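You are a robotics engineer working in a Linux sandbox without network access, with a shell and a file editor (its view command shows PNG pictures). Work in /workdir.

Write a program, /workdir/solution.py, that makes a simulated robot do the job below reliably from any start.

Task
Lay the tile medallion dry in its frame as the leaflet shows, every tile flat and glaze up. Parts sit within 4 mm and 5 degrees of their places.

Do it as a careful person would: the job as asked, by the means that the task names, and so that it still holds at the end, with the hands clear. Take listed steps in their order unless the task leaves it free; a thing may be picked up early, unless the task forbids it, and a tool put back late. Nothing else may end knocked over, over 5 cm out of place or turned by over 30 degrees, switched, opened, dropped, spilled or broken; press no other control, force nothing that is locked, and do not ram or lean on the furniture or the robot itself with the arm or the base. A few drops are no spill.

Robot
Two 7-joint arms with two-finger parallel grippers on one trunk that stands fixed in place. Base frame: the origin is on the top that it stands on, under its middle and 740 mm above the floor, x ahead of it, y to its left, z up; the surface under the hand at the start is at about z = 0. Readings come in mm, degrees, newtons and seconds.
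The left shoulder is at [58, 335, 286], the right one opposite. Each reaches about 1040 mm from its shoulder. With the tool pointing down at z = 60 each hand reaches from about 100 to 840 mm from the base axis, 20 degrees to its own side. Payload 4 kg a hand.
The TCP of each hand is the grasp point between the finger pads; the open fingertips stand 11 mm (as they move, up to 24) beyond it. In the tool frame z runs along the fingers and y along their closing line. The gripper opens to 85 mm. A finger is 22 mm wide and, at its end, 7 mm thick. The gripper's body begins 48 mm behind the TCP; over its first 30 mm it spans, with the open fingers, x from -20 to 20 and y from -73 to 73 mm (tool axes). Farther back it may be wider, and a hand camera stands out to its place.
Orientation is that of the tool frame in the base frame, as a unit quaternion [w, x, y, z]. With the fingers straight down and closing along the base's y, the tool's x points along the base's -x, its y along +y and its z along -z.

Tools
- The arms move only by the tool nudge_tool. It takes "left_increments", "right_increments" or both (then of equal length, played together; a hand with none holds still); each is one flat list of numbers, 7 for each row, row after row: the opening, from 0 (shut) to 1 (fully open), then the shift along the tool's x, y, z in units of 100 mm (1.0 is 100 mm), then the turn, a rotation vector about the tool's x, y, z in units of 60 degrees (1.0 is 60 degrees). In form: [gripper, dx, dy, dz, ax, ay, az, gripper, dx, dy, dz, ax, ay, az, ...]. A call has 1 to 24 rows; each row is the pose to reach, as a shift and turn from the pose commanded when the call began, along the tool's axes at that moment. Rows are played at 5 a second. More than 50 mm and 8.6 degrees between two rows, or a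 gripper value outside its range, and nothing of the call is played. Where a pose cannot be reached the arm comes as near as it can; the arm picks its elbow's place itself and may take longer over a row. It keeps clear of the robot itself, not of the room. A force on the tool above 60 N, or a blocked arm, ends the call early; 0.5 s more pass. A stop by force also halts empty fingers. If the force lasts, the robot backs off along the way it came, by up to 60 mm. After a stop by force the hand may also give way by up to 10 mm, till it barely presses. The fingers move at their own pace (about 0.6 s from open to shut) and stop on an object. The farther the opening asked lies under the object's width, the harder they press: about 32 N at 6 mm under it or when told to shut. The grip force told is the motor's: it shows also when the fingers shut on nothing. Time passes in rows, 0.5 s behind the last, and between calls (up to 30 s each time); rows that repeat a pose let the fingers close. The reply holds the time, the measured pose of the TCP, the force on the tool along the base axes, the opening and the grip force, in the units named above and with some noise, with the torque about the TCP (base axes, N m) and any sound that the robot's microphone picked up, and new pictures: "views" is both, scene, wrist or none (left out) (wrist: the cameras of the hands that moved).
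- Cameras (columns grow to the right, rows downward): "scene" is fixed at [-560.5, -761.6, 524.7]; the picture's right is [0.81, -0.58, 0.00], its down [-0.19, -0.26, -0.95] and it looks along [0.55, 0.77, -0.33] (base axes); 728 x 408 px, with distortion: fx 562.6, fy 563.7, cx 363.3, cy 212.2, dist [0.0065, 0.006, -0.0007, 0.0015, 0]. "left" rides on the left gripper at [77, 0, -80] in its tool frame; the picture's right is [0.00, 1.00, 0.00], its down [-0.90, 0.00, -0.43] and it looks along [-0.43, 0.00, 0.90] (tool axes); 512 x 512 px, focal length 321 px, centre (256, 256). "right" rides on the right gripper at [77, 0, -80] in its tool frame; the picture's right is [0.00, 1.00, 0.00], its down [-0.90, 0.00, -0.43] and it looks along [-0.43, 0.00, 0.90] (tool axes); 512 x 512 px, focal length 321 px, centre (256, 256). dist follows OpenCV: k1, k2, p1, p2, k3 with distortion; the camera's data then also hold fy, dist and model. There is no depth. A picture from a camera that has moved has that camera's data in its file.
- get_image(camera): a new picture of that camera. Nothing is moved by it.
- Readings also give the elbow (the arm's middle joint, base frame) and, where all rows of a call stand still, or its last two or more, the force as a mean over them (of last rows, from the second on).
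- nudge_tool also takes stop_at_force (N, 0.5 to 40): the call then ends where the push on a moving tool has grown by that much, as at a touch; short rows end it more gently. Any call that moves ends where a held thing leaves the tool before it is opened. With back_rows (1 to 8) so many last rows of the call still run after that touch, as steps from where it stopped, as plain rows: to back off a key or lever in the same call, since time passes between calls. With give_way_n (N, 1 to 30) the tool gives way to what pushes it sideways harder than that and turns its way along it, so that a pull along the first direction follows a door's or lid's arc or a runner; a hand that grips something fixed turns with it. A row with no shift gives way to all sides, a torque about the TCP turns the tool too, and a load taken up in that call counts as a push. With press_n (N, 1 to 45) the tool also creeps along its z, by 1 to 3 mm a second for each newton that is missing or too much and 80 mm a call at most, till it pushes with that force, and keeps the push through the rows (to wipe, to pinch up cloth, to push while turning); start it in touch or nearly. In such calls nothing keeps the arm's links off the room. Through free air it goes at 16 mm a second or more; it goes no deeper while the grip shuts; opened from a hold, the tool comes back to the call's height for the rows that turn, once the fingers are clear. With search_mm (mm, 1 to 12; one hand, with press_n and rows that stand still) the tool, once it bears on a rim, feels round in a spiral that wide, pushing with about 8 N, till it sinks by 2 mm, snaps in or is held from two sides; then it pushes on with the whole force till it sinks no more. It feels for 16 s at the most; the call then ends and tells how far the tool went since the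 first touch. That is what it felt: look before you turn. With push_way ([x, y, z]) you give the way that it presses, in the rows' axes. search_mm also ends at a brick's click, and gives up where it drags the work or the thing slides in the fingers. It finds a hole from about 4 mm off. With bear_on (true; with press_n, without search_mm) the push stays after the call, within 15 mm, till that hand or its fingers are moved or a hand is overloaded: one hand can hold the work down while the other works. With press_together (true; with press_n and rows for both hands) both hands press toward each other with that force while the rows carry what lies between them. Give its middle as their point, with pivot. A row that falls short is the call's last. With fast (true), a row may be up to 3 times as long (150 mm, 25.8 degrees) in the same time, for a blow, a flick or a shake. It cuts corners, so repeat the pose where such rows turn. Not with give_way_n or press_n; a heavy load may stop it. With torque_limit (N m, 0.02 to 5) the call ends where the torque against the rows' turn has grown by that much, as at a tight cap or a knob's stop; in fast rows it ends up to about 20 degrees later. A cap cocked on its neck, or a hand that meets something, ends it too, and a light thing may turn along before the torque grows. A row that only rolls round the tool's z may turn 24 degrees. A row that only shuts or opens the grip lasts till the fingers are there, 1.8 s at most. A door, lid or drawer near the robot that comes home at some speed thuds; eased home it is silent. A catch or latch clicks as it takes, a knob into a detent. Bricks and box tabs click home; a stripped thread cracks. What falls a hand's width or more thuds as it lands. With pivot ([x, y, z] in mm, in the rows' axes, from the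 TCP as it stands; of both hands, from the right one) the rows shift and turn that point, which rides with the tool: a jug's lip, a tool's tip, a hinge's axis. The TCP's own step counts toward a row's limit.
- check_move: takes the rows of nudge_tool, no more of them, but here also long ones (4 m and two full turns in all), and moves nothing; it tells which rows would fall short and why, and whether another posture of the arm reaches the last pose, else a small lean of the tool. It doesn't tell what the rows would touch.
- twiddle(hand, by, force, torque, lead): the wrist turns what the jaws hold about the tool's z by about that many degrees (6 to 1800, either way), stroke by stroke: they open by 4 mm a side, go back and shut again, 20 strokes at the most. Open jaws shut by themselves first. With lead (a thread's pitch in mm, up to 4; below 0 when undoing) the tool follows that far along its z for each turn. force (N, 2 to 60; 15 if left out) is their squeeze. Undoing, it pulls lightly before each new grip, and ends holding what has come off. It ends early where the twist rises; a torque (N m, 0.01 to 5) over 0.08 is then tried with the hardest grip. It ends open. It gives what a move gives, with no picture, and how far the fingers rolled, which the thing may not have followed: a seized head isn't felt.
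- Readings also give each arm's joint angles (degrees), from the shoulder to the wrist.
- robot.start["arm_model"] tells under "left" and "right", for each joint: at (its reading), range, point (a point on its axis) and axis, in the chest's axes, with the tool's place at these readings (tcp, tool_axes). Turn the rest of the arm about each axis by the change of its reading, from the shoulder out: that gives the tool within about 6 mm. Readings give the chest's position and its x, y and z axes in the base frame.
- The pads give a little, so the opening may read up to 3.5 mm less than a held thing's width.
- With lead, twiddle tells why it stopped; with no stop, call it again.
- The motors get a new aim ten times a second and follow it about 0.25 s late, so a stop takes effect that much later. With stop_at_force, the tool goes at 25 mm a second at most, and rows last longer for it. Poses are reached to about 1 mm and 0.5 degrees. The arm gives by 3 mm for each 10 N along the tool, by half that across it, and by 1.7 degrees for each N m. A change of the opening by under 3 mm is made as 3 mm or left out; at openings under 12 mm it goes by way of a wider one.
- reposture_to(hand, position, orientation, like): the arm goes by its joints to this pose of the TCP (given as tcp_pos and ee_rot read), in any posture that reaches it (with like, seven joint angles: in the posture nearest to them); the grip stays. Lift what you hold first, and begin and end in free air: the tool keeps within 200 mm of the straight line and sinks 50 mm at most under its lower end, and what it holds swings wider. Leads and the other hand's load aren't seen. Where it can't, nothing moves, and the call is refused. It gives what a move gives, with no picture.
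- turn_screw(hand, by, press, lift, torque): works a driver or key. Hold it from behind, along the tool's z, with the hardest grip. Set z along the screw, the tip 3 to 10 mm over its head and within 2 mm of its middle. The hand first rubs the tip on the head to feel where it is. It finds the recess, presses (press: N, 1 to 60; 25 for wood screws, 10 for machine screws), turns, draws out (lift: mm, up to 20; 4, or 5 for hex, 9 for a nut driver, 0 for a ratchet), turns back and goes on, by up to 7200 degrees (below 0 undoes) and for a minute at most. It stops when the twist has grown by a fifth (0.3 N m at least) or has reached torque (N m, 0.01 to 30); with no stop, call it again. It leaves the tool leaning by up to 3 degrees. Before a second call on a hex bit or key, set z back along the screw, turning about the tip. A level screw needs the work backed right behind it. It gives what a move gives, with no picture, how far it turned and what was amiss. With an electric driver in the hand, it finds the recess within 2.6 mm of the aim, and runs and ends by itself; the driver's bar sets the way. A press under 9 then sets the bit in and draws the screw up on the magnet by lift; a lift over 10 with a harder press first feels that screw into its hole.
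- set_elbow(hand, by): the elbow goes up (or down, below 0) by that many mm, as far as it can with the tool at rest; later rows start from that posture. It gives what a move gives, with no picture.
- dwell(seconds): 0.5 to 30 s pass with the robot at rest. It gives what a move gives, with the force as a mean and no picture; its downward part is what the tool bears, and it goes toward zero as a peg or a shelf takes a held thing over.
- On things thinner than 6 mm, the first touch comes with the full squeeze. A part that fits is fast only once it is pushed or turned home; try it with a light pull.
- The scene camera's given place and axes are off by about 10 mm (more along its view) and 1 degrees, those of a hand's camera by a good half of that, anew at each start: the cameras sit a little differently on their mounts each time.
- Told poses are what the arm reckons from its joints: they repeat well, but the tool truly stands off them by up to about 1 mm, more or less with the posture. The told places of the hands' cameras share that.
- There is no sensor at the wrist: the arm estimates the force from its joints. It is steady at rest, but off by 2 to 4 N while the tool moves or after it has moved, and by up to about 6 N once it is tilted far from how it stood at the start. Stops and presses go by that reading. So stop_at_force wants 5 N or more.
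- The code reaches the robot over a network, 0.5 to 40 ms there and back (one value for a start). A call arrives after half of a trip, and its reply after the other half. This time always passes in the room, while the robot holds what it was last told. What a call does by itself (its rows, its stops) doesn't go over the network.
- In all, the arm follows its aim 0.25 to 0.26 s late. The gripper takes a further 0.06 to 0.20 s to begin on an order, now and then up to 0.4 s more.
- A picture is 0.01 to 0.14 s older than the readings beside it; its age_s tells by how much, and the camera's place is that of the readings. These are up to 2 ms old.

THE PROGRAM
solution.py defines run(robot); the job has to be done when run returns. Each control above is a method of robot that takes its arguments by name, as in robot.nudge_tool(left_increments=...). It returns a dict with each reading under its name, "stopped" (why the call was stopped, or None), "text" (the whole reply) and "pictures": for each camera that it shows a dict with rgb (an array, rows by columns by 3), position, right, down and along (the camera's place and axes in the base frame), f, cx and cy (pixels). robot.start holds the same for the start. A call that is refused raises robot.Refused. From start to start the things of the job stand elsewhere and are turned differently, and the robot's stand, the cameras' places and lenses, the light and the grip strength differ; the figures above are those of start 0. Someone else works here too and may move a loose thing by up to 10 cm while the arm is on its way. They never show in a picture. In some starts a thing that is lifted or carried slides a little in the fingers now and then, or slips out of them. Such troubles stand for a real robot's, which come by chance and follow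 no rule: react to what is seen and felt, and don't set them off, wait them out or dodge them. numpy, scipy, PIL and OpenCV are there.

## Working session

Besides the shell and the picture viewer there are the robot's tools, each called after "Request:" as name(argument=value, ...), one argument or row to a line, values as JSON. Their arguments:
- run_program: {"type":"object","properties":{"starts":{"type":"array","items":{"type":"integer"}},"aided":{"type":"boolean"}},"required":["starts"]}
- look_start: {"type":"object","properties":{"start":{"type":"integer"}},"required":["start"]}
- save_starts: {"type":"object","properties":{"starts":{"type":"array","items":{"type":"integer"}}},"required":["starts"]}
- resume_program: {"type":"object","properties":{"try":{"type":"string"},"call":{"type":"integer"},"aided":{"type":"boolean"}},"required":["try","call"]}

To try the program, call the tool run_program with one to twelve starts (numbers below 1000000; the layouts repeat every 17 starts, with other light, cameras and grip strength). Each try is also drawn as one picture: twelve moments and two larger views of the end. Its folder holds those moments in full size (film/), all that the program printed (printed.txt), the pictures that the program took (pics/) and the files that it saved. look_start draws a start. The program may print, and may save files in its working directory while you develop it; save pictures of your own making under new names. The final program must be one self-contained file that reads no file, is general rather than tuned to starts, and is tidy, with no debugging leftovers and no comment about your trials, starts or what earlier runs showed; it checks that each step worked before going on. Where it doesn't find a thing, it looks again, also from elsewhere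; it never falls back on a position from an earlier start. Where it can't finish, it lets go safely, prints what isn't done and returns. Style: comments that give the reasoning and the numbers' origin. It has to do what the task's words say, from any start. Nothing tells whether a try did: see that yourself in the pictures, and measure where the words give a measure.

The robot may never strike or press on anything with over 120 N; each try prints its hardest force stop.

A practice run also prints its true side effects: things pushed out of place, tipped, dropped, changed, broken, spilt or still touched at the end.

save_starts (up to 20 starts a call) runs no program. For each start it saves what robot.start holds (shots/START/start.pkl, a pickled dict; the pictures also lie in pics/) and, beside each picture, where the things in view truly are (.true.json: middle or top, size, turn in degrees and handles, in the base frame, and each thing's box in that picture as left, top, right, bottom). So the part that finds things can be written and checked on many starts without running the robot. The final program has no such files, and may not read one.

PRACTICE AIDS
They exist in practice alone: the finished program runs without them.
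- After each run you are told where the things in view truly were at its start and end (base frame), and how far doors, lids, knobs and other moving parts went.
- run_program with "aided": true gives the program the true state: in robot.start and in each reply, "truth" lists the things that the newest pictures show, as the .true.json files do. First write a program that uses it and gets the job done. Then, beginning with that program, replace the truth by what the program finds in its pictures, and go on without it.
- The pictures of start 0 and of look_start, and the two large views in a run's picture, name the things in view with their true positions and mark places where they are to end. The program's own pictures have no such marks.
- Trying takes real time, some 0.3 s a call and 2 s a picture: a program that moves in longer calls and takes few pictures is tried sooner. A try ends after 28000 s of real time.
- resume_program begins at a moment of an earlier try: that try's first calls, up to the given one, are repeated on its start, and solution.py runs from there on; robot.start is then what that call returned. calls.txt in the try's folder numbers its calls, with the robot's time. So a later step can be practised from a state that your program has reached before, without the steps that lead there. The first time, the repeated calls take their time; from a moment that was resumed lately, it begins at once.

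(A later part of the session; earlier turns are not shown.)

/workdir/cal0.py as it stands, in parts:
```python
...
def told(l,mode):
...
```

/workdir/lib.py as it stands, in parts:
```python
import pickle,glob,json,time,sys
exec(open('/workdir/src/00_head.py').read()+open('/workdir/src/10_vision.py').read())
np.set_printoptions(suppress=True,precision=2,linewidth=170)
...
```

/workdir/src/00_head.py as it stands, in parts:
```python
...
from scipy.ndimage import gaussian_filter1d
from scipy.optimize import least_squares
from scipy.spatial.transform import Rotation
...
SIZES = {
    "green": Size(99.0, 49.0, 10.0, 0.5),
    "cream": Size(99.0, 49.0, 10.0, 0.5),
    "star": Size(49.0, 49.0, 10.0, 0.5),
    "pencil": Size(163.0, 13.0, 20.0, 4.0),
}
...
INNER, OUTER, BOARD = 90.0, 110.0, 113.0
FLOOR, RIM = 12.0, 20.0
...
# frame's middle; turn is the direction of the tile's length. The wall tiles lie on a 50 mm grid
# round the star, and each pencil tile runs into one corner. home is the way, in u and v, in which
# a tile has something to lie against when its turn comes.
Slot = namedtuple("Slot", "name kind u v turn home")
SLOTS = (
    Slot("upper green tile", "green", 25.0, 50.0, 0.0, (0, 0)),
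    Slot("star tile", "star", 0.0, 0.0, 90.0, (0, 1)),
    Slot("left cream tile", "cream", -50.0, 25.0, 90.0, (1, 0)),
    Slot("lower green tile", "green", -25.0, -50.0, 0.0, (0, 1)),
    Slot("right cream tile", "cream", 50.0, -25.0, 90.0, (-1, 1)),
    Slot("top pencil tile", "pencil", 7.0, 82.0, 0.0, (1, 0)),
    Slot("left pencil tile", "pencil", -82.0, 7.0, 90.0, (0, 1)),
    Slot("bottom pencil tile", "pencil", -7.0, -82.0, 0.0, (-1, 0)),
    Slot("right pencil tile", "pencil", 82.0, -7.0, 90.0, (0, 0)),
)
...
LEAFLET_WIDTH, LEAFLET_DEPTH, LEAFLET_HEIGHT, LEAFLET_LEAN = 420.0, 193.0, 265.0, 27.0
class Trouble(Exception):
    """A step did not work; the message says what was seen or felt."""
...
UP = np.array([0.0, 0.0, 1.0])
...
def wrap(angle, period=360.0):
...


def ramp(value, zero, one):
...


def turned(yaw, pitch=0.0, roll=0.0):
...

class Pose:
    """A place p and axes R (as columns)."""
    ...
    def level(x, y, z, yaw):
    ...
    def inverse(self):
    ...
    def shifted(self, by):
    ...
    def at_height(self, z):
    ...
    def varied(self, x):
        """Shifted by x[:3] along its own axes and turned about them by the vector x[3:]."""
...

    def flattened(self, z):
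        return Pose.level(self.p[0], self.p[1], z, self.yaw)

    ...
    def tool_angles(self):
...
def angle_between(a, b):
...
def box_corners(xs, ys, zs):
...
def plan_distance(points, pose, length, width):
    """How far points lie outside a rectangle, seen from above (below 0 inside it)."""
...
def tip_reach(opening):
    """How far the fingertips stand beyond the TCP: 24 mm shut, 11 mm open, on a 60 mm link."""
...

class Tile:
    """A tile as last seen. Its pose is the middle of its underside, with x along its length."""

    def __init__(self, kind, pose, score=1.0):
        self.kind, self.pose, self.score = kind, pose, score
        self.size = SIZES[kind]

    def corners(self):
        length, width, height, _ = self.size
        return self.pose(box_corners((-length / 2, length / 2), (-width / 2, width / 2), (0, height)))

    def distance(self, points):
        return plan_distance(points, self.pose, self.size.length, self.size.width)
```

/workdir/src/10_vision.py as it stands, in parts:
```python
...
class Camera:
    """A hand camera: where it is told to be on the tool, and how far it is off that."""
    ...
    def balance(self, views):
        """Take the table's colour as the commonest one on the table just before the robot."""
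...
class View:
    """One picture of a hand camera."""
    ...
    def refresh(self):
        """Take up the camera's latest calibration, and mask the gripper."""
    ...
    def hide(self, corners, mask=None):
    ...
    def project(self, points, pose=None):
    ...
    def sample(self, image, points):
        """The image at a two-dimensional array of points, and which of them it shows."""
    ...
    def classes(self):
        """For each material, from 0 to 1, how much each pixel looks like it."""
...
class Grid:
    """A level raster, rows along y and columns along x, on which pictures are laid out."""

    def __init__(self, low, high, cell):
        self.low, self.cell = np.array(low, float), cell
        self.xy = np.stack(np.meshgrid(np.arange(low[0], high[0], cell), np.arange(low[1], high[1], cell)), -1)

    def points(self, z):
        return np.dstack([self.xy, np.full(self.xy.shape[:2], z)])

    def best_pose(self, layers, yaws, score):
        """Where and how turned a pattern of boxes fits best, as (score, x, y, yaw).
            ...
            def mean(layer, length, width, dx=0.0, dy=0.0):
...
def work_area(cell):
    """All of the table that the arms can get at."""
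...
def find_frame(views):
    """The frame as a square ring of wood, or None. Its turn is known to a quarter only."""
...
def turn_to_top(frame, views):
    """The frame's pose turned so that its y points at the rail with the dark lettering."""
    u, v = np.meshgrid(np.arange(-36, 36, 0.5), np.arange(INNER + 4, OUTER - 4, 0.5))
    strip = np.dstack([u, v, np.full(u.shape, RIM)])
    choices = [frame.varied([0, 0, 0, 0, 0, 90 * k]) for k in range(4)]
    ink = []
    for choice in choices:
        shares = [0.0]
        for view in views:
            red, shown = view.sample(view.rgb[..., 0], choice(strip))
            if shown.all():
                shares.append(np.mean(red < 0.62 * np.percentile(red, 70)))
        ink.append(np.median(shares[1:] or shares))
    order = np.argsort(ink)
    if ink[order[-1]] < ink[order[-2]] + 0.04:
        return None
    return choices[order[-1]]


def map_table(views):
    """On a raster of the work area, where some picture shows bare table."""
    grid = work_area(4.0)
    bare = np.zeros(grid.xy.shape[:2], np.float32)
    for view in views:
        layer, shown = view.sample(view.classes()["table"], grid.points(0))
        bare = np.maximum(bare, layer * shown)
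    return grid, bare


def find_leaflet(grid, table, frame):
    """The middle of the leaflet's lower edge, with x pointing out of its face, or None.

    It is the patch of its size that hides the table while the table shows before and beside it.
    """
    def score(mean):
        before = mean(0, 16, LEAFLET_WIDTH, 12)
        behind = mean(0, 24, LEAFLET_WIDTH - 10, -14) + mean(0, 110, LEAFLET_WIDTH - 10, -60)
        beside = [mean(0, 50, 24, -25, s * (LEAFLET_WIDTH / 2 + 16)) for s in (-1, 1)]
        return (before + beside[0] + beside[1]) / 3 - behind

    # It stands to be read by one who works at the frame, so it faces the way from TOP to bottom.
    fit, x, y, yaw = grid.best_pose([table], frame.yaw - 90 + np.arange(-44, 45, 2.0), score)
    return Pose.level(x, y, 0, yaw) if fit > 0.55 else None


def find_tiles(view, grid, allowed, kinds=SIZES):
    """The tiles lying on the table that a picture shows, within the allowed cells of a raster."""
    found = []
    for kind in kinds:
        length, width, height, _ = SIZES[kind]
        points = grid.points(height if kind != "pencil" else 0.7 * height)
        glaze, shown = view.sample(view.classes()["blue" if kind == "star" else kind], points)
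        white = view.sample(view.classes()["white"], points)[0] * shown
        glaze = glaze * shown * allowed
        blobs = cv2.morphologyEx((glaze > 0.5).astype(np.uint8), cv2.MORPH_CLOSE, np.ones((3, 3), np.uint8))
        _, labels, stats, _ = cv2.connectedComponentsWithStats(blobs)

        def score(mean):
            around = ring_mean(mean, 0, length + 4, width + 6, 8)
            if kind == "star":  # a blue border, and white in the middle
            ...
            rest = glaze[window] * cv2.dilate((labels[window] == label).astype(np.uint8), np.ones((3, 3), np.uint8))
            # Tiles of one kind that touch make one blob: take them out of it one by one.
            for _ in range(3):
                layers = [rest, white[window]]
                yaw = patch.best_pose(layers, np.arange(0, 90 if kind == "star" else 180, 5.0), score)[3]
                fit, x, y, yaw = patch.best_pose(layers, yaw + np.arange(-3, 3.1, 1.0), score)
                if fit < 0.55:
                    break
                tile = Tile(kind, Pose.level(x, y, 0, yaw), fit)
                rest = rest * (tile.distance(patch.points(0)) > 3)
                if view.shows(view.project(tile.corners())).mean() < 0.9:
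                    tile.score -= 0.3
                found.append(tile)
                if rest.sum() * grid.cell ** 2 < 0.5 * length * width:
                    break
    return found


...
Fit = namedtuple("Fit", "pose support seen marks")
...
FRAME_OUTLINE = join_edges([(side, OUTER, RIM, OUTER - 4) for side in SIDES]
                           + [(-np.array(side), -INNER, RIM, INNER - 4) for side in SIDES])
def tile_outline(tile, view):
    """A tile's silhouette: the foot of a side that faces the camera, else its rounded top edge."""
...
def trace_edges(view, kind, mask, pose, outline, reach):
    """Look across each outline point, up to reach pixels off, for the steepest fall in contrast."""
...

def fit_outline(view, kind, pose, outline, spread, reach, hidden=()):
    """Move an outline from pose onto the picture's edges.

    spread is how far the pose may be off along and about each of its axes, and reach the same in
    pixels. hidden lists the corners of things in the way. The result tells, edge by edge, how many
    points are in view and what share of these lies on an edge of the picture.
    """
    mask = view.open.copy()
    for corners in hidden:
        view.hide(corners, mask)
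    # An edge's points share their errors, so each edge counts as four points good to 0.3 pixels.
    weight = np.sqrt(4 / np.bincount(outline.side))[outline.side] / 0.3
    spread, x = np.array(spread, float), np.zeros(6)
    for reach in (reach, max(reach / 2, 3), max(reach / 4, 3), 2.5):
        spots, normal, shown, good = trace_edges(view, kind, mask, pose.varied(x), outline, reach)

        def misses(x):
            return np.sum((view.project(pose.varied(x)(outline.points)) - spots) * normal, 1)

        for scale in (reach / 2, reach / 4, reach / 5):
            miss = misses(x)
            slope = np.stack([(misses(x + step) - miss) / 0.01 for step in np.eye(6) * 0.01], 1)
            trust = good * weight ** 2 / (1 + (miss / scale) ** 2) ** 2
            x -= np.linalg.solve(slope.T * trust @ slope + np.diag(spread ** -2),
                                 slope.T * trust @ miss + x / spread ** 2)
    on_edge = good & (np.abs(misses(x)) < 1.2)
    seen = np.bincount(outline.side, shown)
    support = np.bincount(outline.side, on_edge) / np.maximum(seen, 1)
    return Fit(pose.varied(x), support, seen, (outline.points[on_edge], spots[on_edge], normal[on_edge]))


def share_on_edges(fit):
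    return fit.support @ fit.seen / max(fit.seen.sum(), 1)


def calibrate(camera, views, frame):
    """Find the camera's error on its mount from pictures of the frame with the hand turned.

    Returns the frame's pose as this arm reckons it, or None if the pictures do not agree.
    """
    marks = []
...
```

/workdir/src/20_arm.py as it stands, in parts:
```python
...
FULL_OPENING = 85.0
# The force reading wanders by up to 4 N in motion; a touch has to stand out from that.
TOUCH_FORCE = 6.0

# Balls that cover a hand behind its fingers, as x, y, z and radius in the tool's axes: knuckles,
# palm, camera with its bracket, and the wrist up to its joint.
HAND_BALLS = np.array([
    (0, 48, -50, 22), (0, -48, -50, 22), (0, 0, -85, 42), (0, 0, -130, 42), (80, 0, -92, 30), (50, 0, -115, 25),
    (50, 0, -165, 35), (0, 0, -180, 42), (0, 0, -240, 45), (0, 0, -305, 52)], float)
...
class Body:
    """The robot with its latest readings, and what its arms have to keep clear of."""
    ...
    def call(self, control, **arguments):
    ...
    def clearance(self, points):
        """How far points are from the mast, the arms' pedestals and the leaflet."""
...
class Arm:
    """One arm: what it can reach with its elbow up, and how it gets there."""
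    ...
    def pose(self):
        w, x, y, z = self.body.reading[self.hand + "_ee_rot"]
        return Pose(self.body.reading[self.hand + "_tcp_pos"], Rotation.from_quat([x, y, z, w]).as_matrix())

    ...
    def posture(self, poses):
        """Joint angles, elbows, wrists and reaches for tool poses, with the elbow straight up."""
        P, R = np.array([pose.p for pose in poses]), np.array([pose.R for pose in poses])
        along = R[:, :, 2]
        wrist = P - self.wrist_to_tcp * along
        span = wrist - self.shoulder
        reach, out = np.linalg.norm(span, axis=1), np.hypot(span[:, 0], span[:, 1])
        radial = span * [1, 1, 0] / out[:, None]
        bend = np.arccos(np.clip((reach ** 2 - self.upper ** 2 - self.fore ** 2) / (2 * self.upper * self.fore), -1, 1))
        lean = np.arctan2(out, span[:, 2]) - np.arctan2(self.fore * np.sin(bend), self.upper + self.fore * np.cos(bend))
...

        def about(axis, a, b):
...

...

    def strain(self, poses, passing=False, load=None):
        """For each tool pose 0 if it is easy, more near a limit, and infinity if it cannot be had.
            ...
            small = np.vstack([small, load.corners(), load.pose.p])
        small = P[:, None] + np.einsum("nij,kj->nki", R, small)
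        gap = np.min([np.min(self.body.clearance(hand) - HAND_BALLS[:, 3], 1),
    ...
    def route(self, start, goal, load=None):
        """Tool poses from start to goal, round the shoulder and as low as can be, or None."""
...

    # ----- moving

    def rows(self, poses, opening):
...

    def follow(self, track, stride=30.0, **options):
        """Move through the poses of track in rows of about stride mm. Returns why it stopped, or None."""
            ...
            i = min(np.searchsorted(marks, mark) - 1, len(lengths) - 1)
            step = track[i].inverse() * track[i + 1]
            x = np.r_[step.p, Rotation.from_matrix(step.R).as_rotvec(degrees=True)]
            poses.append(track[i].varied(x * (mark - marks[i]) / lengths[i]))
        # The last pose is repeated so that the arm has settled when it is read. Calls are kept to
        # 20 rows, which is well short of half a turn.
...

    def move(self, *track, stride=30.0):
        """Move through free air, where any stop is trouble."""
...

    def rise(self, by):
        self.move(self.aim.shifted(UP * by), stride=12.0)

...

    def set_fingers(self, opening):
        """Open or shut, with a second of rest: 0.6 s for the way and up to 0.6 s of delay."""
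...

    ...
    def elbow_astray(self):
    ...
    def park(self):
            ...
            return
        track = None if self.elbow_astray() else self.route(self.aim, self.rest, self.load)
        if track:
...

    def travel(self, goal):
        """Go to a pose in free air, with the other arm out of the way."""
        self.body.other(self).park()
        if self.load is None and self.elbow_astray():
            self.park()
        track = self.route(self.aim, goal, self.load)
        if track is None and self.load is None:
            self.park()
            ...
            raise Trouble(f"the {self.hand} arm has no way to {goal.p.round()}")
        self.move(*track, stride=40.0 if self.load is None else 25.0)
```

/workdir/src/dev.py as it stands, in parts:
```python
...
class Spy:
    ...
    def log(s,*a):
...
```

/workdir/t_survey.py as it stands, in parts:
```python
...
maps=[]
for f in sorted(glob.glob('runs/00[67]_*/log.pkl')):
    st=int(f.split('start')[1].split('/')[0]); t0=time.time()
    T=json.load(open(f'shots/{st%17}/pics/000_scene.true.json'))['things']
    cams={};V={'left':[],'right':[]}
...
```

View /workdir/v/a.png

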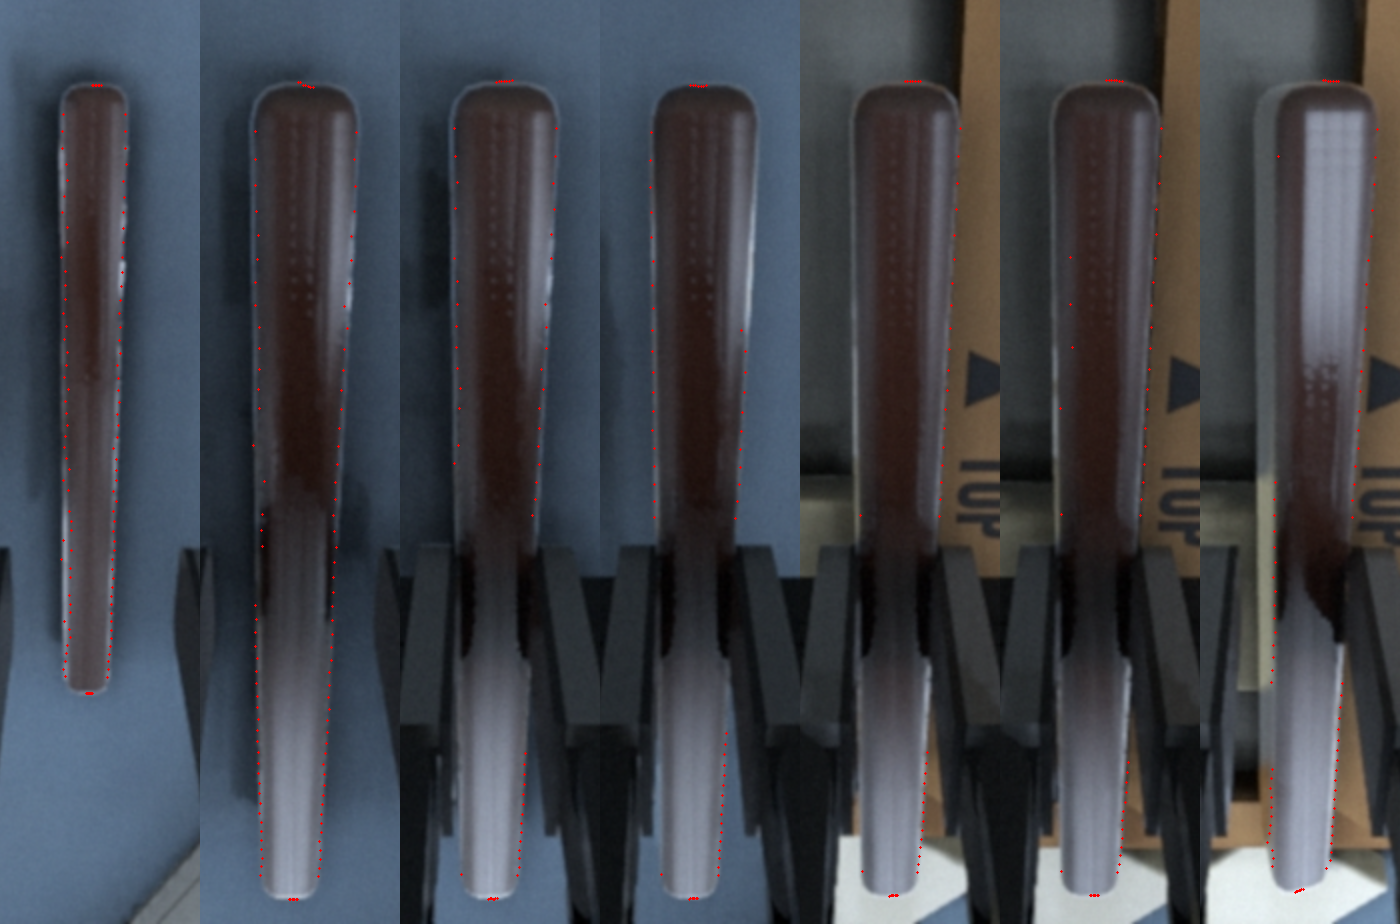

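```bash
cd /workdir; python3 - <<'E'
s=open('src/00_head.py').read()
s=s.replace('from scipy.optimize import least_squares','from scipy.optimize import least_squares, linprog')
s=s.replace('10.0, 0.5)','10.0, 1.0)')
s=s.replace('''# round the star, and each pencil tile runs into one corner. home is the way, in u and v, in which
# a tile has something to lie against when its turn comes.''','''# round the star, and each pencil tile runs into one corner. home is the way, in u and v, to what a
# tile will lie against: the wall tiles laid before it, or for a pencil tile that corner.''')
s=s.replace('7.0, 82.0, 0.0, (1, 0))','7.0, 82.0, 0.0, (1, 1))').replace('-82.0, 7.0, 90.0, (0, 1))','-82.0, 7.0, 90.0, (-1, 1))').replace('-7.0, -82.0, 0.0, (-1, 0))','-7.0, -82.0, 0.0, (-1, -1))').replace('82.0, -7.0, 90.0, (0, 0))','82.0, -7.0, 90.0, (1, -1))')
s=s.replace('''    def flattened(self, z):''','''    def spun(self, turn):
        return self.varied([0, 0, 0, 0, 0, turn])

    def toward(self, other, share):
        step = self.inverse() * other
        return self.varied(share * np.r_[step.p, Rotation.from_matrix(step.R).as_rotvec(degrees=True)])

    def flattened(self, z):''')
s=s.replace('''class Tile:''','''def finger_points(opening):
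    """In the tool's axes: the pads' corners, the fingers' backs, and the links behind them."""
    gap, tip = opening / 2, tip_reach(opening)
    one = np.vstack([box_corners((-11, 0, 11), (gap, gap + 7), (tip, tip - 15)),
                     box_corners((-9, 9), (gap + 14,), (tip - 6,)),
                     box_corners((-20, 0, 20), (gap + 20, gap + 38), (tip - 38,))])
    return np.vstack([one, one * [1, -1, 1]])


def tip_height(tool, opening):
    return tool(finger_points(opening))[:, 2].min()


def place_all(poses, points):
    """The same points carried by each of many poses."""
    P, R = np.array([pose.p for pose in poses]), np.array([pose.R for pose in poses])
    return P[:, None] + np.einsum("nij,kj->nki", R, points)


class Tile:''')
s=s.replace('''        self.size = SIZES[kind]
''','''        self.size = SIZES[kind]
        self.period = 90 if kind == "star" else 180  # the turn that leaves it looking the same

    def moved(self, by):
        return Tile(self.kind, by * self.pose)

    def offset(self, pose):
        """How far it is from a pose, seen from above, in mm and in degrees."""
        return np.linalg.norm((self.pose.p - pose.p)[:2]), abs(wrap(self.pose.yaw - pose.yaw, self.period))

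    def footprint(self, margin, step):
        """Points that cover its underside and a margin round it, in its own axes."""
        xs, ys = (np.linspace(-half, half, math.ceil(2 * half / step) + 1)
                  for half in (self.size.length / 2 + margin, self.size.width / 2 + margin))
        return box_corners(xs, ys, (0,))
''')
open('src/00_head.py','w').write(s)

s=open('src/10_vision.py').read()
s=s.replace("choices = [frame.varied([0, 0, 0, 0, 0, 90 * k]) for k in range(4)]","choices = [frame.spun(turn) for turn in (0, 90, 180, 270)]")
s=s[:s.index('def map_table')]+'''class Table:
    """Where pictures show the table bare, and its whole top as the convex hull of that."""

    def __init__(self, views):
        self.grid = work_area(4.0)
        self.bare = np.zeros(self.grid.xy.shape[:2], np.float32)
        for view in views:
            layer, shown = view.sample(view.classes()["table"], self.grid.points(0))
            self.bare = np.maximum(self.bare, layer * shown)
        solid = cv2.morphologyEx((self.bare > 0.5).astype(np.uint8), cv2.MORPH_OPEN, np.ones((7, 7), np.uint8))
        outlines, _ = cv2.findContours(solid, cv2.RETR_EXTERNAL, cv2.CHAIN_APPROX_SIMPLE)
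        self.top = np.zeros_like(solid)
        if outlines:
            cv2.fillConvexPoly(self.top, cv2.convexHull(max(outlines, key=cv2.contourArea)), 1)

    def holds(self, points):
        cells = np.round((points[..., :2] - self.grid.low) / self.grid.cell).astype(int)
        inside = np.clip(cells, 0, np.array(self.top.shape[::-1]) - 1)
        return (self.top[inside[..., 1], inside[..., 0]] > 0) & np.all(cells == inside, -1)


'''+s[s.index('def find_leaflet'):]
s=s.replace('def find_leaflet(grid, table, frame):','def find_leaflet(table, frame):').replace('grid.best_pose([table], frame.yaw - 90','table.grid.best_pose([table.bare], frame.yaw - 90')
s=s.replace('''def find_tiles(view, grid, allowed, kinds=SIZES):
    """The tiles lying on the table that a picture shows, within the allowed cells of a raster."""
    found = []
    for kind in kinds:
        length, width, height, _ = SIZES[kind]
        points = grid.points(height if kind != "pencil" else 0.7 * height)
''','''def find_tiles(view, kind, grid, ground, allowed):
    """The tiles of a kind that a picture shows, lying at the ground's height in a raster's allowed cells."""
    found = []
    if True:
        length, width, height, _ = SIZES[kind]
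        points = grid.points(ground + (height if kind != "pencil" else 0.7 * height))
''')
a=s.index('    if True:\n'); b=s.index('    return found\n')
s=s[:a]+''.join(l[4:] if l.strip() else l for l in s[a:b].splitlines(True)[1:])+s[b:]
s=s.replace('''            tile = Tile(kind, Pose.level(x, y, 0, yaw), fit)
            rest = rest * (tile.distance(patch.points(0)) > 3)
''','''            tile = Tile(kind, Pose.level(x, y, 0, yaw), fit)
            covered = tile.distance(patch.points(0)) < 3
            tile.pose = tile.pose.at_height(np.mean(ground[window][covered]))
            rest = rest * ~covered
''')
s=s[:s.index('def fit_outline')]+'''def fit_outline(view, kind, pose, outline, spread, reach, hidden=()):
    """Move an outline from pose onto the picture's edges.

    spread is how far the pose may be off along and about each of its axes, and reach how far its
    edges may be, in mm. hidden lists the corners of things in the way. The result tells, edge by
    edge, how many points are in view and what share of these lies on an edge of the picture.
    """
    mask = view.open.copy()
    for corners in hidden:
        view.hide(corners, mask)
    scale = view.f / np.linalg.norm(pose.p - view.pose.p)
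    # Rounded edges blur by 0.6 mm, and a pencil tile's flanks mirror their surroundings for twice that.
    blur = max(1.2, scale * (1.3 if kind == "pencil" else 0.65))
    # An edge's points share their errors, so each edge counts as one point good to a third of that.
    weight = 3 / blur / np.sqrt(np.bincount(outline.side))[outline.side]
    spread, x = np.array(spread, float), np.zeros(6)
    for reach in np.maximum(reach * scale / np.array([1, 2, 4, 8]), 1.5 + blur):
        spots, normal, shown, good = trace_edges(view, kind, mask, pose.varied(x), outline, reach)

        def misses(x):
            return np.sum((view.project(pose.varied(x)(outline.points)) - spots) * normal, 1)

        for width in np.maximum(reach / np.array([1.5, 3, 4]), blur):
            miss = misses(x)
            slope = np.stack([(misses(x + step) - miss) / 0.01 for step in np.eye(6) * 0.01], 1)
            trust = good * weight ** 2 / (1 + (miss / width) ** 2) ** 2
            x -= np.linalg.solve(slope.T * trust @ slope + np.diag(spread ** -2),
                                 slope.T * trust @ miss + x / spread ** 2)
    on_edge = good & (np.abs(misses(x)) < blur)
    seen = np.bincount(outline.side, shown)
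    support = np.bincount(outline.side, on_edge) / np.maximum(seen, 1)
    return Fit(pose.varied(x), support, seen, (outline.points[on_edge], spots[on_edge], normal[on_edge]))


def fit_tile(view, tile, spread, reach, hidden=()):
    return fit_outline(view, tile.kind, tile.pose, tile_outline(tile, view), spread, reach, hidden)


def quality(fit):
    """The mean support of the edges in view; 0 unless they pin the thing down both ways."""
    support = fit.support * (fit.seen >= 4)
    if min(support[0::2].max(), support[1::2].max()) < 0.5:
        return 0.0
    return support.sum() / np.sum(fit.seen >= 4)


def calibrate(views, frame):
    """Find each camera's error on its mount from pictures of the frame with the hand turned.

    Returns the frame's pose, or None if the pictures are too few or do not agree.
    """
    marks = []
    for view in views:
        fit = fit_outline(view, "wood", frame, FRAME_OUTLINE, (15, 15, 15, 2, 2, 3), 22)
        fit = fit_outline(view, "wood", fit.pose, FRAME_OUTLINE, (8, 8, 8, 2, 2, 2), 7)
        if quality(fit) > 0.6 and np.sum(fit.support * fit.seen > 15) >= 5:
            marks.append((view, *fit.marks))
    used = [view.camera for view, *_ in marks]
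    cameras = list(dict.fromkeys(view.camera for view in views))
    if any(used.count(camera) < 3 for camera in cameras):
        return None

    def unpack(x):
        return frame.varied([x[0], x[1], 0, 0, 0, x[2]]), dict(zip(cameras, x[3:].reshape(-1, 6)))

    def misses(x):
        pose, errors = unpack(x)
        each = [np.sum((view.project(pose(points), view.told.varied(errors[view.camera])) - spots) * normal, 1)
                for view, points, spots, normal in marks]
        # A mount is good to about 6 mm and 0.6 degrees; that settles what the pictures leave open.
        return np.concatenate(each + [2 * error / [6, 6, 10, 0.6, 0.6, 0.6] for error in errors.values()])

    result = least_squares(misses, np.concatenate([np.zeros(3)] + [camera.error for camera in cameras]), loss="soft_l1")
    if np.median(np.abs(result.fun)) > 1.5:
        return None
    frame, errors = unpack(result.x)
    for camera in cameras:
        camera.error, camera.calibrated = errors[camera], True
    return frame


'''
open('src/10_vision.py','w').write(s)

s=open('src/20_arm.py').read()
s=s.replace('''        P, R = np.array([pose.p for pose in poses]), np.array([pose.R for pose in poses])
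        hand = P[:, None] + np.einsum("nij,kj->nki", R, HAND_BALLS[:, :3])
''','''        hand = place_all(poses, HAND_BALLS[:, :3])
''').replace('small = P[:, None] + np.einsum("nij,kj->nki", R, small)','small = place_all(poses, small)')
s=s.replace('''            step = track[i].inverse() * track[i + 1]
            x = np.r_[step.p, Rotation.from_matrix(step.R).as_rotvec(degrees=True)]
            poses.append(track[i].varied(x * (mark - marks[i]) / lengths[i]))
''','''            poses.append(track[i].toward(track[i + 1], (mark - marks[i]) / lengths[i]))
''')
old=s[s.index('    def rise(self'):s.index('    def set_fingers')]
s=s.replace(old,'''    def trim(self, goal):
        """Make a small move as exactly as can be. The joints stick till their aim is about 1 mm off."""
        for _ in range(3):
            stopped = self.follow([goal], 5.0)
            if stopped:
                raise Trouble(f"the {self.hand} arm was stopped: {stopped}")
            if np.linalg.norm(self.pose.p - goal.p) < 0.7 and angle_between(self.pose, goal) < 0.45:
                return
            self.aim = self.aim.toward(self.pose, 0.5)

    def rise(self, by):
        if by > 0:
            self.move(self.aim.shifted(UP * by), stride=12.0)

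    def clear_up(self):
        """Rise till the fingers and their load can pass over everything on the table."""
        lowest = tip_height(self.aim, self.opening)
        if self.load is not None:
            lowest = min(lowest, self.aim(self.load.corners())[:, 2].min())
        self.rise(PASSING_HEIGHT - lowest)

    def feel(self, goal):
        """Move straight toward goal until something is touched; tells whether it was.

        A touch that comes early is tried once more, since the force reading may have misled.
        """
        for _ in range(2):
            stopped = self.follow([goal], 4.0, stop_at_force=TOUCH_FORCE)
            if not stopped or not self.holds_load() or np.linalg.norm(self.pose.p - goal.p) < 5.5:
                break
        return bool(stopped)

    def holds_load(self):
        """False if there should be a tile in the fingers, but they are not as far apart as it is wide."""
        return self.load is None or self.opening > self.load.size.width - 4

''')
s=s.replace('''TOUCH_FORCE = 6.0
''','''TOUCH_FORCE = 6.0
# Nothing low stands higher than a laid pencil tile, at 32 mm.
PASSING_HEIGHT = 40.0
''')
s=s.replace('''    # ----- moving
''','''    def viewpoint(self, point, distance, yaw, pitch=0.0, aside=0.0):
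        """A tool pose, as like the wished one as may be, whose camera sees a point over the fingers."""
        poses, costs = [], []
        for turn, lean, farther in itertools.product((0, 25, -25, 50, -50, 90, -90, 135, -135),
                                                     (0, 15, -15, 30, -30, 45), (1.0, 1.25, 1.6)):
            tool = Pose.tool([0, 0, 0], yaw + turn, pitch + lean)
            camera = tool * self.camera.mount
            poses.append(tool.shifted(point - camera.p - distance * farther * camera.R @ [aside, -0.2, 1]))
            costs.append(abs(turn) / 50 + abs(lean) / 30 + 2 * (farther - 1) if poses[-1].p[2] > 80 else math.inf)
        costs = costs + self.strain(poses)
        return poses[np.argmin(costs)] if np.isfinite(costs.min()) else None

    # ----- moving
''')
s=s.replace('''        self.body.other(self).park()
        if self.load is None and self.elbow_astray():
            self.park()
''','''        self.body.other(self).park()
        self.clear_up()
        if self.load is None and self.elbow_astray():
            self.park()
''')
s=s.replace('''        self.move(*track, stride=40.0 if self.load is None else 25.0)
''','''        self.move(*track, stride=40.0 if self.load is None else 25.0)
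        if self.elbow_astray():
            self.body.call("set_elbow", hand=self.hand, by=300.0)
''')
s=s.replace('''        track = None if self.elbow_astray() else self.route''','''        self.clear_up()
        track = None if self.elbow_astray() else self.route''')
open('src/20_arm.py','w').write(s)
E
cat > src/30_bench.py <<'E'
# ---------------------------------------------------------------------------------------------
# What lies on the table
# ---------------------------------------------------------------------------------------------

# Spreads for fit_tile: a tile that lies on something known can only slide and spin.
LYING = (5.0, 5.0, 0.3, 0.1, 0.1, 4.0)


class Bench:
    """The frame and the tiles, as last seen."""

    def __init__(self, body, frame):
        self.body, self.frame = body, frame
        self.loose, self.laid = [], {}
        self.mirages = []  # tiles that a closer look did not bear out

    def place(self, slot):
        return self.frame * Pose.level(slot.u, slot.v, FLOOR, slot.turn)

    def blocks(self, but=None):
        """Pose, length, width and height of all that lies about."""
        rails = [self.frame.spun(turn).varied([0, (INNER + OUTER) / 2, 0, 0, 0, 0]) for turn in (0, 90, 180, 270)]
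        return ([(self.frame, 2 * BOARD, 2 * BOARD, FLOOR)] + [(rail, 2 * OUTER, OUTER - INNER, RIM) for rail in rails]
                + [(tile.pose, *tile.size[:3]) for tile in (*self.loose, *self.laid.values()) if tile is not but])

    def ground(self, points, margin=0.0, but=None):
        """The height of what is under points, or within a margin beside them."""
        return np.max([np.where(plan_distance(points, pose, length, width) < margin, pose.p[2] + height, 0.0)
                       for pose, length, width, height in self.blocks(but)], 0)

    def gap(self, points, but=None):
        """How far points are from the frame and from the tiles (below 0 inside them)."""
        gaps = []
        for pose, *extent in self.blocks(but):
            local = np.abs(pose.inverse()(points) - UP * extent[2] / 2) - np.array(extent) / 2
            gaps.append(np.linalg.norm(np.maximum(local, 0), axis=-1) + np.minimum(local.max(-1), 0))
        return np.min(gaps, 0)

    def on_frame(self, tile):
        return plan_distance(tile.pose(tile.footprint(-2, 8)), self.frame, 2 * OUTER, 2 * OUTER).min() < 0

    def resting(self, tile, pose, margin):
        """The pose in which a tile comes to rest when let down at pose: the lowest for its middle."""
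        local = tile.footprint(margin, 3)
        under = self.ground(pose.flattened(0)(local), but=tile)
        if np.ptp(under) < 0.5:
            return pose.flattened(under.max())
        z, along, across = linprog([1, 0, 0], A_ub=-np.c_[np.ones(len(local)), local[:, :2]], b_ub=-under,
                                   bounds=[(None, None), (-0.6, 0.6), (-0.6, 0.6)]).x
        return Pose([*pose.p[:2], z], turned(pose.yaw, -math.degrees(math.atan(along)), math.degrees(math.atan(across))))

    # ----- looking for tiles

    def search(self, view, kind, grid):
        points = grid.points(0)
        allowed = self.body.table.holds(points)
        if self.body.leaflet is not None:  # its drawings look like tiles
            sheet = self.body.leaflet.varied([0, 0, 0, 0, -LEAFLET_LEAN, 0]).inverse()
            eye, local = sheet(view.pose.p), sheet(points + UP * 10)
            crossing = eye + (local - eye) * (eye[0] / (eye[0] - local[..., :1] + 1e-9))
            allowed &= ~((eye[0] * local[..., 0] < 0) & (np.abs(crossing[..., 1]) < LEAFLET_WIDTH / 2)
                         & (crossing[..., 2] < LEAFLET_HEIGHT / math.cos(math.radians(LEAFLET_LEAN))))
        for tile in self.laid.values():
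            if tile.kind == kind:
                allowed &= tile.distance(points) > 0
        # A tile on the frame lies somewhere between its floor and its rim.
        ground = np.where(plan_distance(points, self.frame, 2 * OUTER, 2 * OUTER) < 0, (FLOOR + RIM) / 2, 0.0)
        return find_tiles(view, kind, grid, ground, allowed)

    @staticmethod
    def clash(tile, others):
        """Whether a tile is only another sighting of one of the others."""
        points = tile.pose(tile.footprint(-2, 6))
        return any(np.mean(other.distance(points) < (12 if other.kind == tile.kind else 0)) > 0.4 for other in others)

    def take_stock(self, views, kinds):
        """List anew the loose tiles of some kinds, from pictures of the whole table."""
        grid = work_area(2.0)
        found = [tile for view in views for kind in kinds for tile in self.search(view, kind, grid)]
        self.loose = [tile for tile in self.loose if tile.kind not in kinds]
        for tile in sorted(found, key=lambda tile: -tile.score):
            wanted = sum(slot.kind == tile.kind and slot not in self.laid for slot in SLOTS)
            if (sum(other.kind == tile.kind for other in self.loose) < wanted and not self.clash(tile, self.loose)
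                    and not (tile.score < 0.8 and self.clash(tile, self.mirages))):
                self.loose.append(tile)

    def measure(self, view, tile, pose):
        """Fit a tile's edges from a rough pose: flat on the table, or lying on whatever is there."""
        def fitted(margin):
            fit = Fit(pose, None, None, None)
            for reach in (7.0, 3.0):
                start = fit.pose.flattened(0) if margin is None else self.resting(tile, fit.pose, margin)
                fit = fit_tile(view, Tile(tile.kind, start), LYING, reach)
            return fit

        # Whether it rests on an edge that it barely reaches cannot be told from above, so try both.
        margins = (-2.0, 0.5) if self.on_frame(Tile(tile.kind, pose)) else (None, -2.0)
        return max(map(fitted, margins), key=quality)

    def find_again(self, view, tile):
        """Bring a loose tile's pose up to date from a close picture; tells whether it shows there."""
        # It may have been moved by 100 mm, and half a pencil tile reaches 82 mm farther.
        grid = Grid(tile.pose.p[:2] - 210, tile.pose.p[:2] + 210, 1.5)
        others = [other for other in self.loose if other is not tile and other.kind == tile.kind]
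        found = [seen for seen in self.search(view, tile.kind, grid) if not self.clash(seen, others)]
        for seen in sorted(found, key=lambda seen: np.linalg.norm(seen.pose.p - tile.pose.p)):
            fit = self.measure(view, tile, seen.pose)
            if quality(fit) > 0.65:
                tile.pose, tile.score = fit.pose, 1.0
                return True
        return False

    # ----- measuring against the frame

    def frame_shift(self, view, load=None):
        """What carries the frame's pose to where one picture shows it, or None if it does not.

        An arm stands off its readings by up to 1 mm, which changes with its posture.
        """
        tiles = [*self.laid.values()] + ([load.moved(view.tool)] if load is not None else [])
        fit = fit_outline(view, "wood", self.frame, FRAME_OUTLINE, (1.5, 1.5, 0.3, 0.15, 0.15, 0.6), 3.5,
                          [tile.corners() for tile in tiles])
        return fit.pose * self.frame.inverse() if quality(fit) > 0.4 else None

    def check_laid(self, view, slots):
        """Measure laid tiles against the frame; returns the slots whose tiles the picture did not show."""
        shift = self.frame_shift(view)
        if shift is None:
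            return list(slots)
        unseen = []
        for slot in slots:
            tile = self.laid[slot]
            taller = [other.moved(shift).corners() for other in self.laid.values() if other.size.height > tile.size.height]
            fit = fit_tile(view, tile.moved(shift), LYING, 4.0, taller)
            if quality(fit) > 0.6:
                tile.pose = (shift.inverse() * fit.pose).flattened(FLOOR)
            else:
                unseen.append(slot)
        return unseen


E
cat > src/40_plan.py <<'E'
# ---------------------------------------------------------------------------------------------
# Choosing a tile, a hand and a grip
# ---------------------------------------------------------------------------------------------

class Grip:
    """A way to take a tile by its long sides, as tool poses in the tile's axes.

    along is the place on its length and foot the height of the fingertips' lowest corner over its
    underside. pitch leans the hand along the tile, which gains reach. skew turns the jaws off the
    tile's direction, so that it swings into line as they shut.
    """

    def __init__(self, size, along, pitch, skew, foot):
        sine, cosine = math.sin(math.radians(pitch)), math.cos(math.radians(pitch))
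        # A steeply leaning pad touches the tile round its lowest corner only.
        lead = -11 * cosine * np.sign(pitch) * ramp(abs(pitch), 10, 35)
        tips = Pose.tool([lead, 0, foot + 11 * abs(sine)], 0, pitch)
        tool = tips.varied([0, 0, -tip_reach(size.width), 0, 0, 0])
        self.taking, self.holding = Pose.level(along, 0, 0, skew) * tool, Pose.level(along, 0, 0, 0) * tool
        span = (size.width + (14 + 1.2 * size.height) * abs(math.sin(math.radians(skew)))) / math.cos(math.radians(skew))
        self.opening = min(span + 14, FULL_OPENING)
        self.skew = skew
        self.cost = (along / 40) ** 2 + (skew / 20) ** 2


def laying_grips(size):
    """Grips that can go into the frame, where the fingers must stay over the wall tiles' tops.

    A wall tile is held by its upper 5 mm, and a pencil tile by the 9 mm that will stand out.
    """
    foot, spare = (11.0, 55.0) if size.height > 10 else (5.0, size.length / 2 - 18)
    grips = []
    for share, pitch in itertools.product((0, 0.3, -0.3, 0.6, -0.6, 1, -1), (0, 5, -5, 10, -10)):
        grips.append(Grip(size, share * spare, pitch, 0, foot))
        grips[-1].cost += (pitch / 9) ** 2
    return grips


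def fetching_grips(size):
    """Grips down to the table, for bringing a tile in from where it is hard to get at."""
    grips = []
    for share, pitch, skew in itertools.product((0, 0.5, -0.5, 1, -1), (0, 12, -12, 24, -24, 35, 45, 54),
                                                (0, 12, -12, 24, -24, 34, -34)):
        grips.append(Grip(size, share * (size.length / 2 - 18), pitch, skew, 2.0))
        grips[-1].cost += (pitch / 35) ** 2
    return grips


# Take tile, which lies at pose, and put it at goal: in the frame if final, else on the table.
Plan = namedtuple("Plan", "cost arm tile pose grip goal final")

# What it costs to put a tile down on the way, in the units of Arm.strain.
RELAY_COST = 3.0


class Planner:
    def __init__(self, body, bench):
        self.body, self.bench = body, bench
        self.failed = []  # arms and tool poses at which something went wrong

    def reach_costs(self, arm, tools, load=None):
        above = [tool.shifted(UP * PASSING_HEIGHT) for tool in tools]
        costs = arm.strain(tools, load=load) + 0.3 * arm.strain(above, load=load)
        for other, failed in self.failed:
            if other is arm:
                costs += [2.0 * (np.linalg.norm(tool.p - failed.p) < 25 and angle_between(tool, failed) < 15) for tool in tools]
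        return costs

    def pick_costs(self, arm, tile, grips):
        """For each grip the cost of taking a tile with it, and the tile's pose that it goes with."""
        poses = [tile.pose.spun(turn) for turn in range(0, 360, tile.period)]
        costs = np.array([self.reach_costs(arm, [pose * grip.taking for grip in grips]) for pose in poses])
        for i, j in zip(*np.nonzero(np.isfinite(costs))):
            tool, grip = poses[i] * grips[j].taking, grips[j]
            points = tool(np.vstack([finger_points(grip.opening), finger_points(tile.size.width)]))
            if grip.skew:
                swung = Tile(tile.kind, poses[i].toward(tool * grip.holding.inverse(), 1.0))
                points = np.vstack([points, swung.pose(swung.footprint(0, 12) + UP * 5)])
            room = min(self.bench.gap(points, but=tile).min(), self.body.clearance(points).min())
            costs[i, j] += grip.cost + 1.5 * ramp(room, 6, 0.5) if room > 0.5 and points[:, 2].min() > 0.5 else math.inf
        return costs.min(0) + 5 * max(0.0, 0.9 - tile.score), [poses[i] for i in costs.argmin(0)]

    def laying_costs(self, arm, slot, grips):
        poses = [self.bench.place(slot).spun(turn) for turn in (0, 180)]
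        costs = np.array([self.reach_costs(arm, [pose * grip.holding for grip in grips]) for pose in poses])
        return costs.min(0), [poses[i] for i in costs.argmin(0)]

    def free_places(self, tile):
        """Level poses at which a tile would lie on the table with room for the fingers round it."""
        spots = work_area(30.0).points(0).reshape(-1, 3)
        spots = spots[self.body.table.holds(spots) & (self.bench.gap(spots + UP * 5, but=tile) > 30)]
        poses = [Pose.level(x, y, 0, yaw) for x, y, _ in spots for yaw in range(0, 180, 30)]
        points = place_all(poses, tile.footprint(0, 25) + UP * 5)
        free = ((self.bench.gap(points, but=tile).min(1) > 28) & (self.body.clearance(points).min(1) > 50)
                & self.body.table.holds(place_all(poses, tile.footprint(50, 300))).all(1))
        return [pose.spun(turn) for pose in itertools.compress(poses, free) for turn in (0, 180)]

    def direct_plans(self, slot, tiles, arms):
        grips = laying_grips(SIZES[slot.kind])
        for arm in arms:
            laying, goals = self.laying_costs(arm, slot, grips)
            for tile in tiles:
                picking, poses = self.pick_costs(arm, tile, grips)
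                for cost, pose, grip, goal in zip(picking + laying, poses, grips, goals):
                    yield Plan(cost + np.linalg.norm(goal.p - pose.p) / 1500, arm, tile, pose, grip, goal, True)

    def relay_plans(self, slot, tile, arms):
        """Plans to put a tile down where one of the hands can take it on into the frame."""
        places = self.free_places(tile)
        if not places:
            return
        laying = laying_grips(tile.size)
        onward = np.full(len(places) // 2, math.inf)
        for arm in self.body.arms.values():
            best = np.min(self.laying_costs(arm, slot, laying)[0] + [grip.cost for grip in laying])
            costs = self.reach_costs(arm, [place * laying[0].holding for place in places])
            onward = np.minimum(onward, best + 2 * costs.reshape(-1, 2).min(1))
        onward = np.repeat(onward, 2) + [np.linalg.norm(place.p - tile.pose.p) / 600 for place in places]
        grips = fetching_grips(tile.size)
        for arm in arms:
            picking, poses = self.pick_costs(arm, tile, grips)
            for i in np.argsort(picking)[:3]:
                if np.isfinite(picking[i]):
                    turns = np.array([abs(wrap(place.yaw - poses[i].yaw)) / 400 for place in places])
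                    costs = onward + turns + self.reach_costs(arm, [place * grips[i].holding for place in places])
                    for j in np.argsort(costs)[:8]:
                        yield Plan(RELAY_COST + picking[i] + costs[j], arm, tile, poses[i], grips[i], places[j], False)

    def first_passable(self, plans):
        for plan in sorted((plan for plan in plans if np.isfinite(plan.cost)), key=lambda plan: plan.cost)[:25]:
            ends = [(plan.pose * plan.grip.taking).shifted(UP * (PASSING_HEIGHT - plan.pose.p[2])),
                    plan.goal.at_height(PASSING_HEIGHT) * plan.grip.holding]
            if plan.arm.route(*ends, Tile(plan.tile.kind, plan.grip.holding.inverse())):
                return plan
        return None

    def plan(self, slot, tiles, arms):
        """The cheapest way to bring one of the tiles into a slot or nearer to it, or None."""
        best = self.first_passable(self.direct_plans(slot, tiles, arms))
        if best is None or best.cost > RELAY_COST:
            relays = [plan for tile in tiles for plan in self.relay_plans(slot, tile, arms)]
            best = self.first_passable(relays + ([best] if best else []))
        return best


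E
cat > t_plan.py <<'E'
exec(open('lib.py').read()+open('src/20_arm.py').read()+open('src/30_bench.py').read()+open('src/40_plan.py').read())
def qR(q): return Rotation.from_quat([q[1],q[2],q[3],q[0]]).as_matrix()
class R: pass
maps=[]
for f in sorted(glob.glob('runs/00[67]_*/log.pkl')):
    st=int(f.split('start')[1].split('/')[0]); t0=time.time()
    if len(sys.argv)>1 and str(st) not in sys.argv: continue
    T=json.load(open(f'shots/{st%17}/pics/000_scene.true.json'))['things']
    r=R(); r.start=pickle.load(open(f'shots/{st%17}/start.pkl','rb')); body=Body(r)
    cams={};V={'left':[],'right':[]}
    for tag,h,last,r in pickle.load(open(f,'rb')):
        p=r['pictures'][h]
        if h not in cams: cams[h]=Camera(p,Pose(last[h+'_tcp_pos'],qR(last[h+'_ee_rot'])))
        V[h].append(View(cams[h],p,85))
    for h in V: cams[h].balance(V[h])
    A=V['left']+V['right']
    for v in A: v.refresh()
    fr=find_frame(A)
    Lf=[t for t in T if t['name']=='leaflet'][0]
    fr=[fr.spun(90*k) for k in range(4) if abs(wrap(fr.yaw+90*k-Lf['yaw']))<45][0]
    body.table=Table(A); body.leaflet=find_leaflet(body.table,fr)
    maps.append(cv2.resize((body.table.bare*150+body.table.top*100).astype(np.uint8),None,fx=.7,fy=.7)[...,None].repeat(3,2))
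    b=Bench(body,fr); b.take_stock(A,SIZES); pl=Planner(body,b)
    err=[min(np.linalg.norm(d.pose.p[:2]-t['centre'][:2]) for t in T if d.kind in t['name']) for d in b.loose]
    s=f'{st} n{len(b.loose)} err{max(err):.0f} min{min(d.score for d in b.loose):.2f} t{time.time()-t0:.0f} |'; t0=time.time()
    for slot in SLOTS:
        tiles=[t for t in b.loose if t.kind==slot.kind]
        for k in range(3):
            p=pl.plan(slot,tiles,list(body.arms.values()))
            if p is None: s+=f' NONE{[t.pose.p[:2].round() for t in tiles]}'; break
            g=p.grip.taking
            s+=f' {p.arm.hand[0]}{p.cost:.1f}'
            if not p.final or p.cost>1.5: s+=f"({'' if p.final else 'R'}{slot.kind[0]}{p.pose.p[0]:.0f},{p.pose.p[1]:.0f} a{g.p[0]:.0f} p{g.tool_angles[1]:.0f} s{g.tool_angles[0]:.0f})"
            p.tile.pose=p.goal; tiles=[p.tile]
            if p.final: b.loose.remove(p.tile); b.laid[slot]=p.tile; break
    print(s,f't{time.time()-t0:.0f}',flush=True)
sheet(maps,7,'v/a.png')
E
timeout 550 python3 t_plan.py
```

```text
17 n9 err12 min0.95 t6 | r0.9 r1.7(s302,-189 a-8 p-5 s0) r0.4 l4.5(Rg186,481 a-3 p-24 s0) r0.1 l1.9(c417,575 a-21 p-5 s0) r0.5 l1.6(p458,374 a-19 p-5 s0) l3.6(Rp88,-140 a0 p0 s0) r0.2 l2.0(p161,646 a-21 p-10 s0) t4
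18 n9 err21 min0.95 t5 | r0.3 l0.5 l0.6 l2.0(g262,-272 a-33 p-5 s0) l0.8 l0.3 r0.4 r1.1 l3.9(p189,482 a-37 p-10 s0) t1
19 n9 err15 min0.95 t5 | l1.0 r0.4 r0.4 r1.5(g204,393 a21 p5 s0) l1.4 r0.5 l1.3 r1.7(p348,-273 a-2 p-5 s0) l1.7(p192,595 a-19 p-5 s0) t1
20 n9 err8 min0.97 t5 | l0.9 r0.2 r1.6(c152,-14 a-2 p-5 s0) l3.1(g226,605 a-23 p-10 s0) l6.5(Rc150,403 a-34 p-24 s0) r0.1 l0.8 l1.6(p311,-286 a-2 p-5 s0) r1.7(p244,408 a35 p5 s0) l1.2 t2
21 n9 err7 min0.93 t5 | l0.9 l0.2 r1.2 r1.2 l8.7(Rc153,-306 a-3 p-24 s-24) l0.1 l0.1 r1.0 r2.0(p331,-440 a-21 p-10 s0) l2.3(p297,341 a-21 p-10 s0) t2
22 n9 err11 min0.83 t5 | l0.1 r1.5(s52,82 a-8 p-5 s0) l0.2 l0.1 r0.2 l0.5 l0.6 l1.2 r1.9(p148,235 a35 p5 s0) t1
23 n9 err22 min0.96 t5 | r0.5 l0.1 l0.4 r1.4 l0.3 r0.2 l1.6(p330,403 a-2 p-5 s0) r3.2(p229,-458 a-37 p-10 s0) r3.6(p236,-397 a-37 p-10 s0) t4
24 n9 err17 min0.74 t5 | l0.3 r0.1 r0.2 r2.6(g792,-24 a35 p10 s0) l0.7 r0.3 l0.7 l0.9 l8.6(Rp915,157 a9 p45 s24) l0.2 t2
25 n9 err8 min0.97 t5 | l0.3 l0.7 r0.4 l2.0(g293,475 a-13 p-10 s0) l0.6 r0.2 r0.7 r1.6(p336,-379 a-19 p-5 s0) l2.3(p299,368 a-21 p-10 s0) t1
26 n9 err11 min0.96 t5 | r0.8 r0.1 r0.7 r1.7(g213,422 a23 p10 s0) l1.9(c243,703 a-21 p-5 s0) r0.7 l1.5 r1.7(p316,-177 a-2 p-5 s0) l4.8(p157,537 a-59 p-10 s0) t2
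27 n9 err21 min0.94 t5 | r0.2 r0.5 r0.6 l2.2(g293,-164 a-13 p-10 s0) l4.7(Rc199,426 a-19 p-24 s0) r0.4 r1.1 l2.0(p384,403 a-4 p-10 s0) l2.4(p276,529 a-21 p-10 s0) l1.5 t2
28 n9 err9 min0.97 t5 | r0.5 r0.4 r0.8 l2.4(g483,366 a-13 p-10 s0) l1.9(c327,-329 a-11 p-5 s0) l0.7 l1.4 l2.6(p229,611 a-21 p-10 s0) l2.7(p290,425 a-21 p-10 s0) t1
29 n9 err8 min0.97 t5 | r1.4 l0.1 r0.2 l4.4(Rg794,265 a3 p24 s12) l0.1 l8.2(Rc945,194 a23 p45 s-12) l0.2 l0.1 l0.7 l1.4 r3.1(p777,31 a37 p10 s0) t3
```

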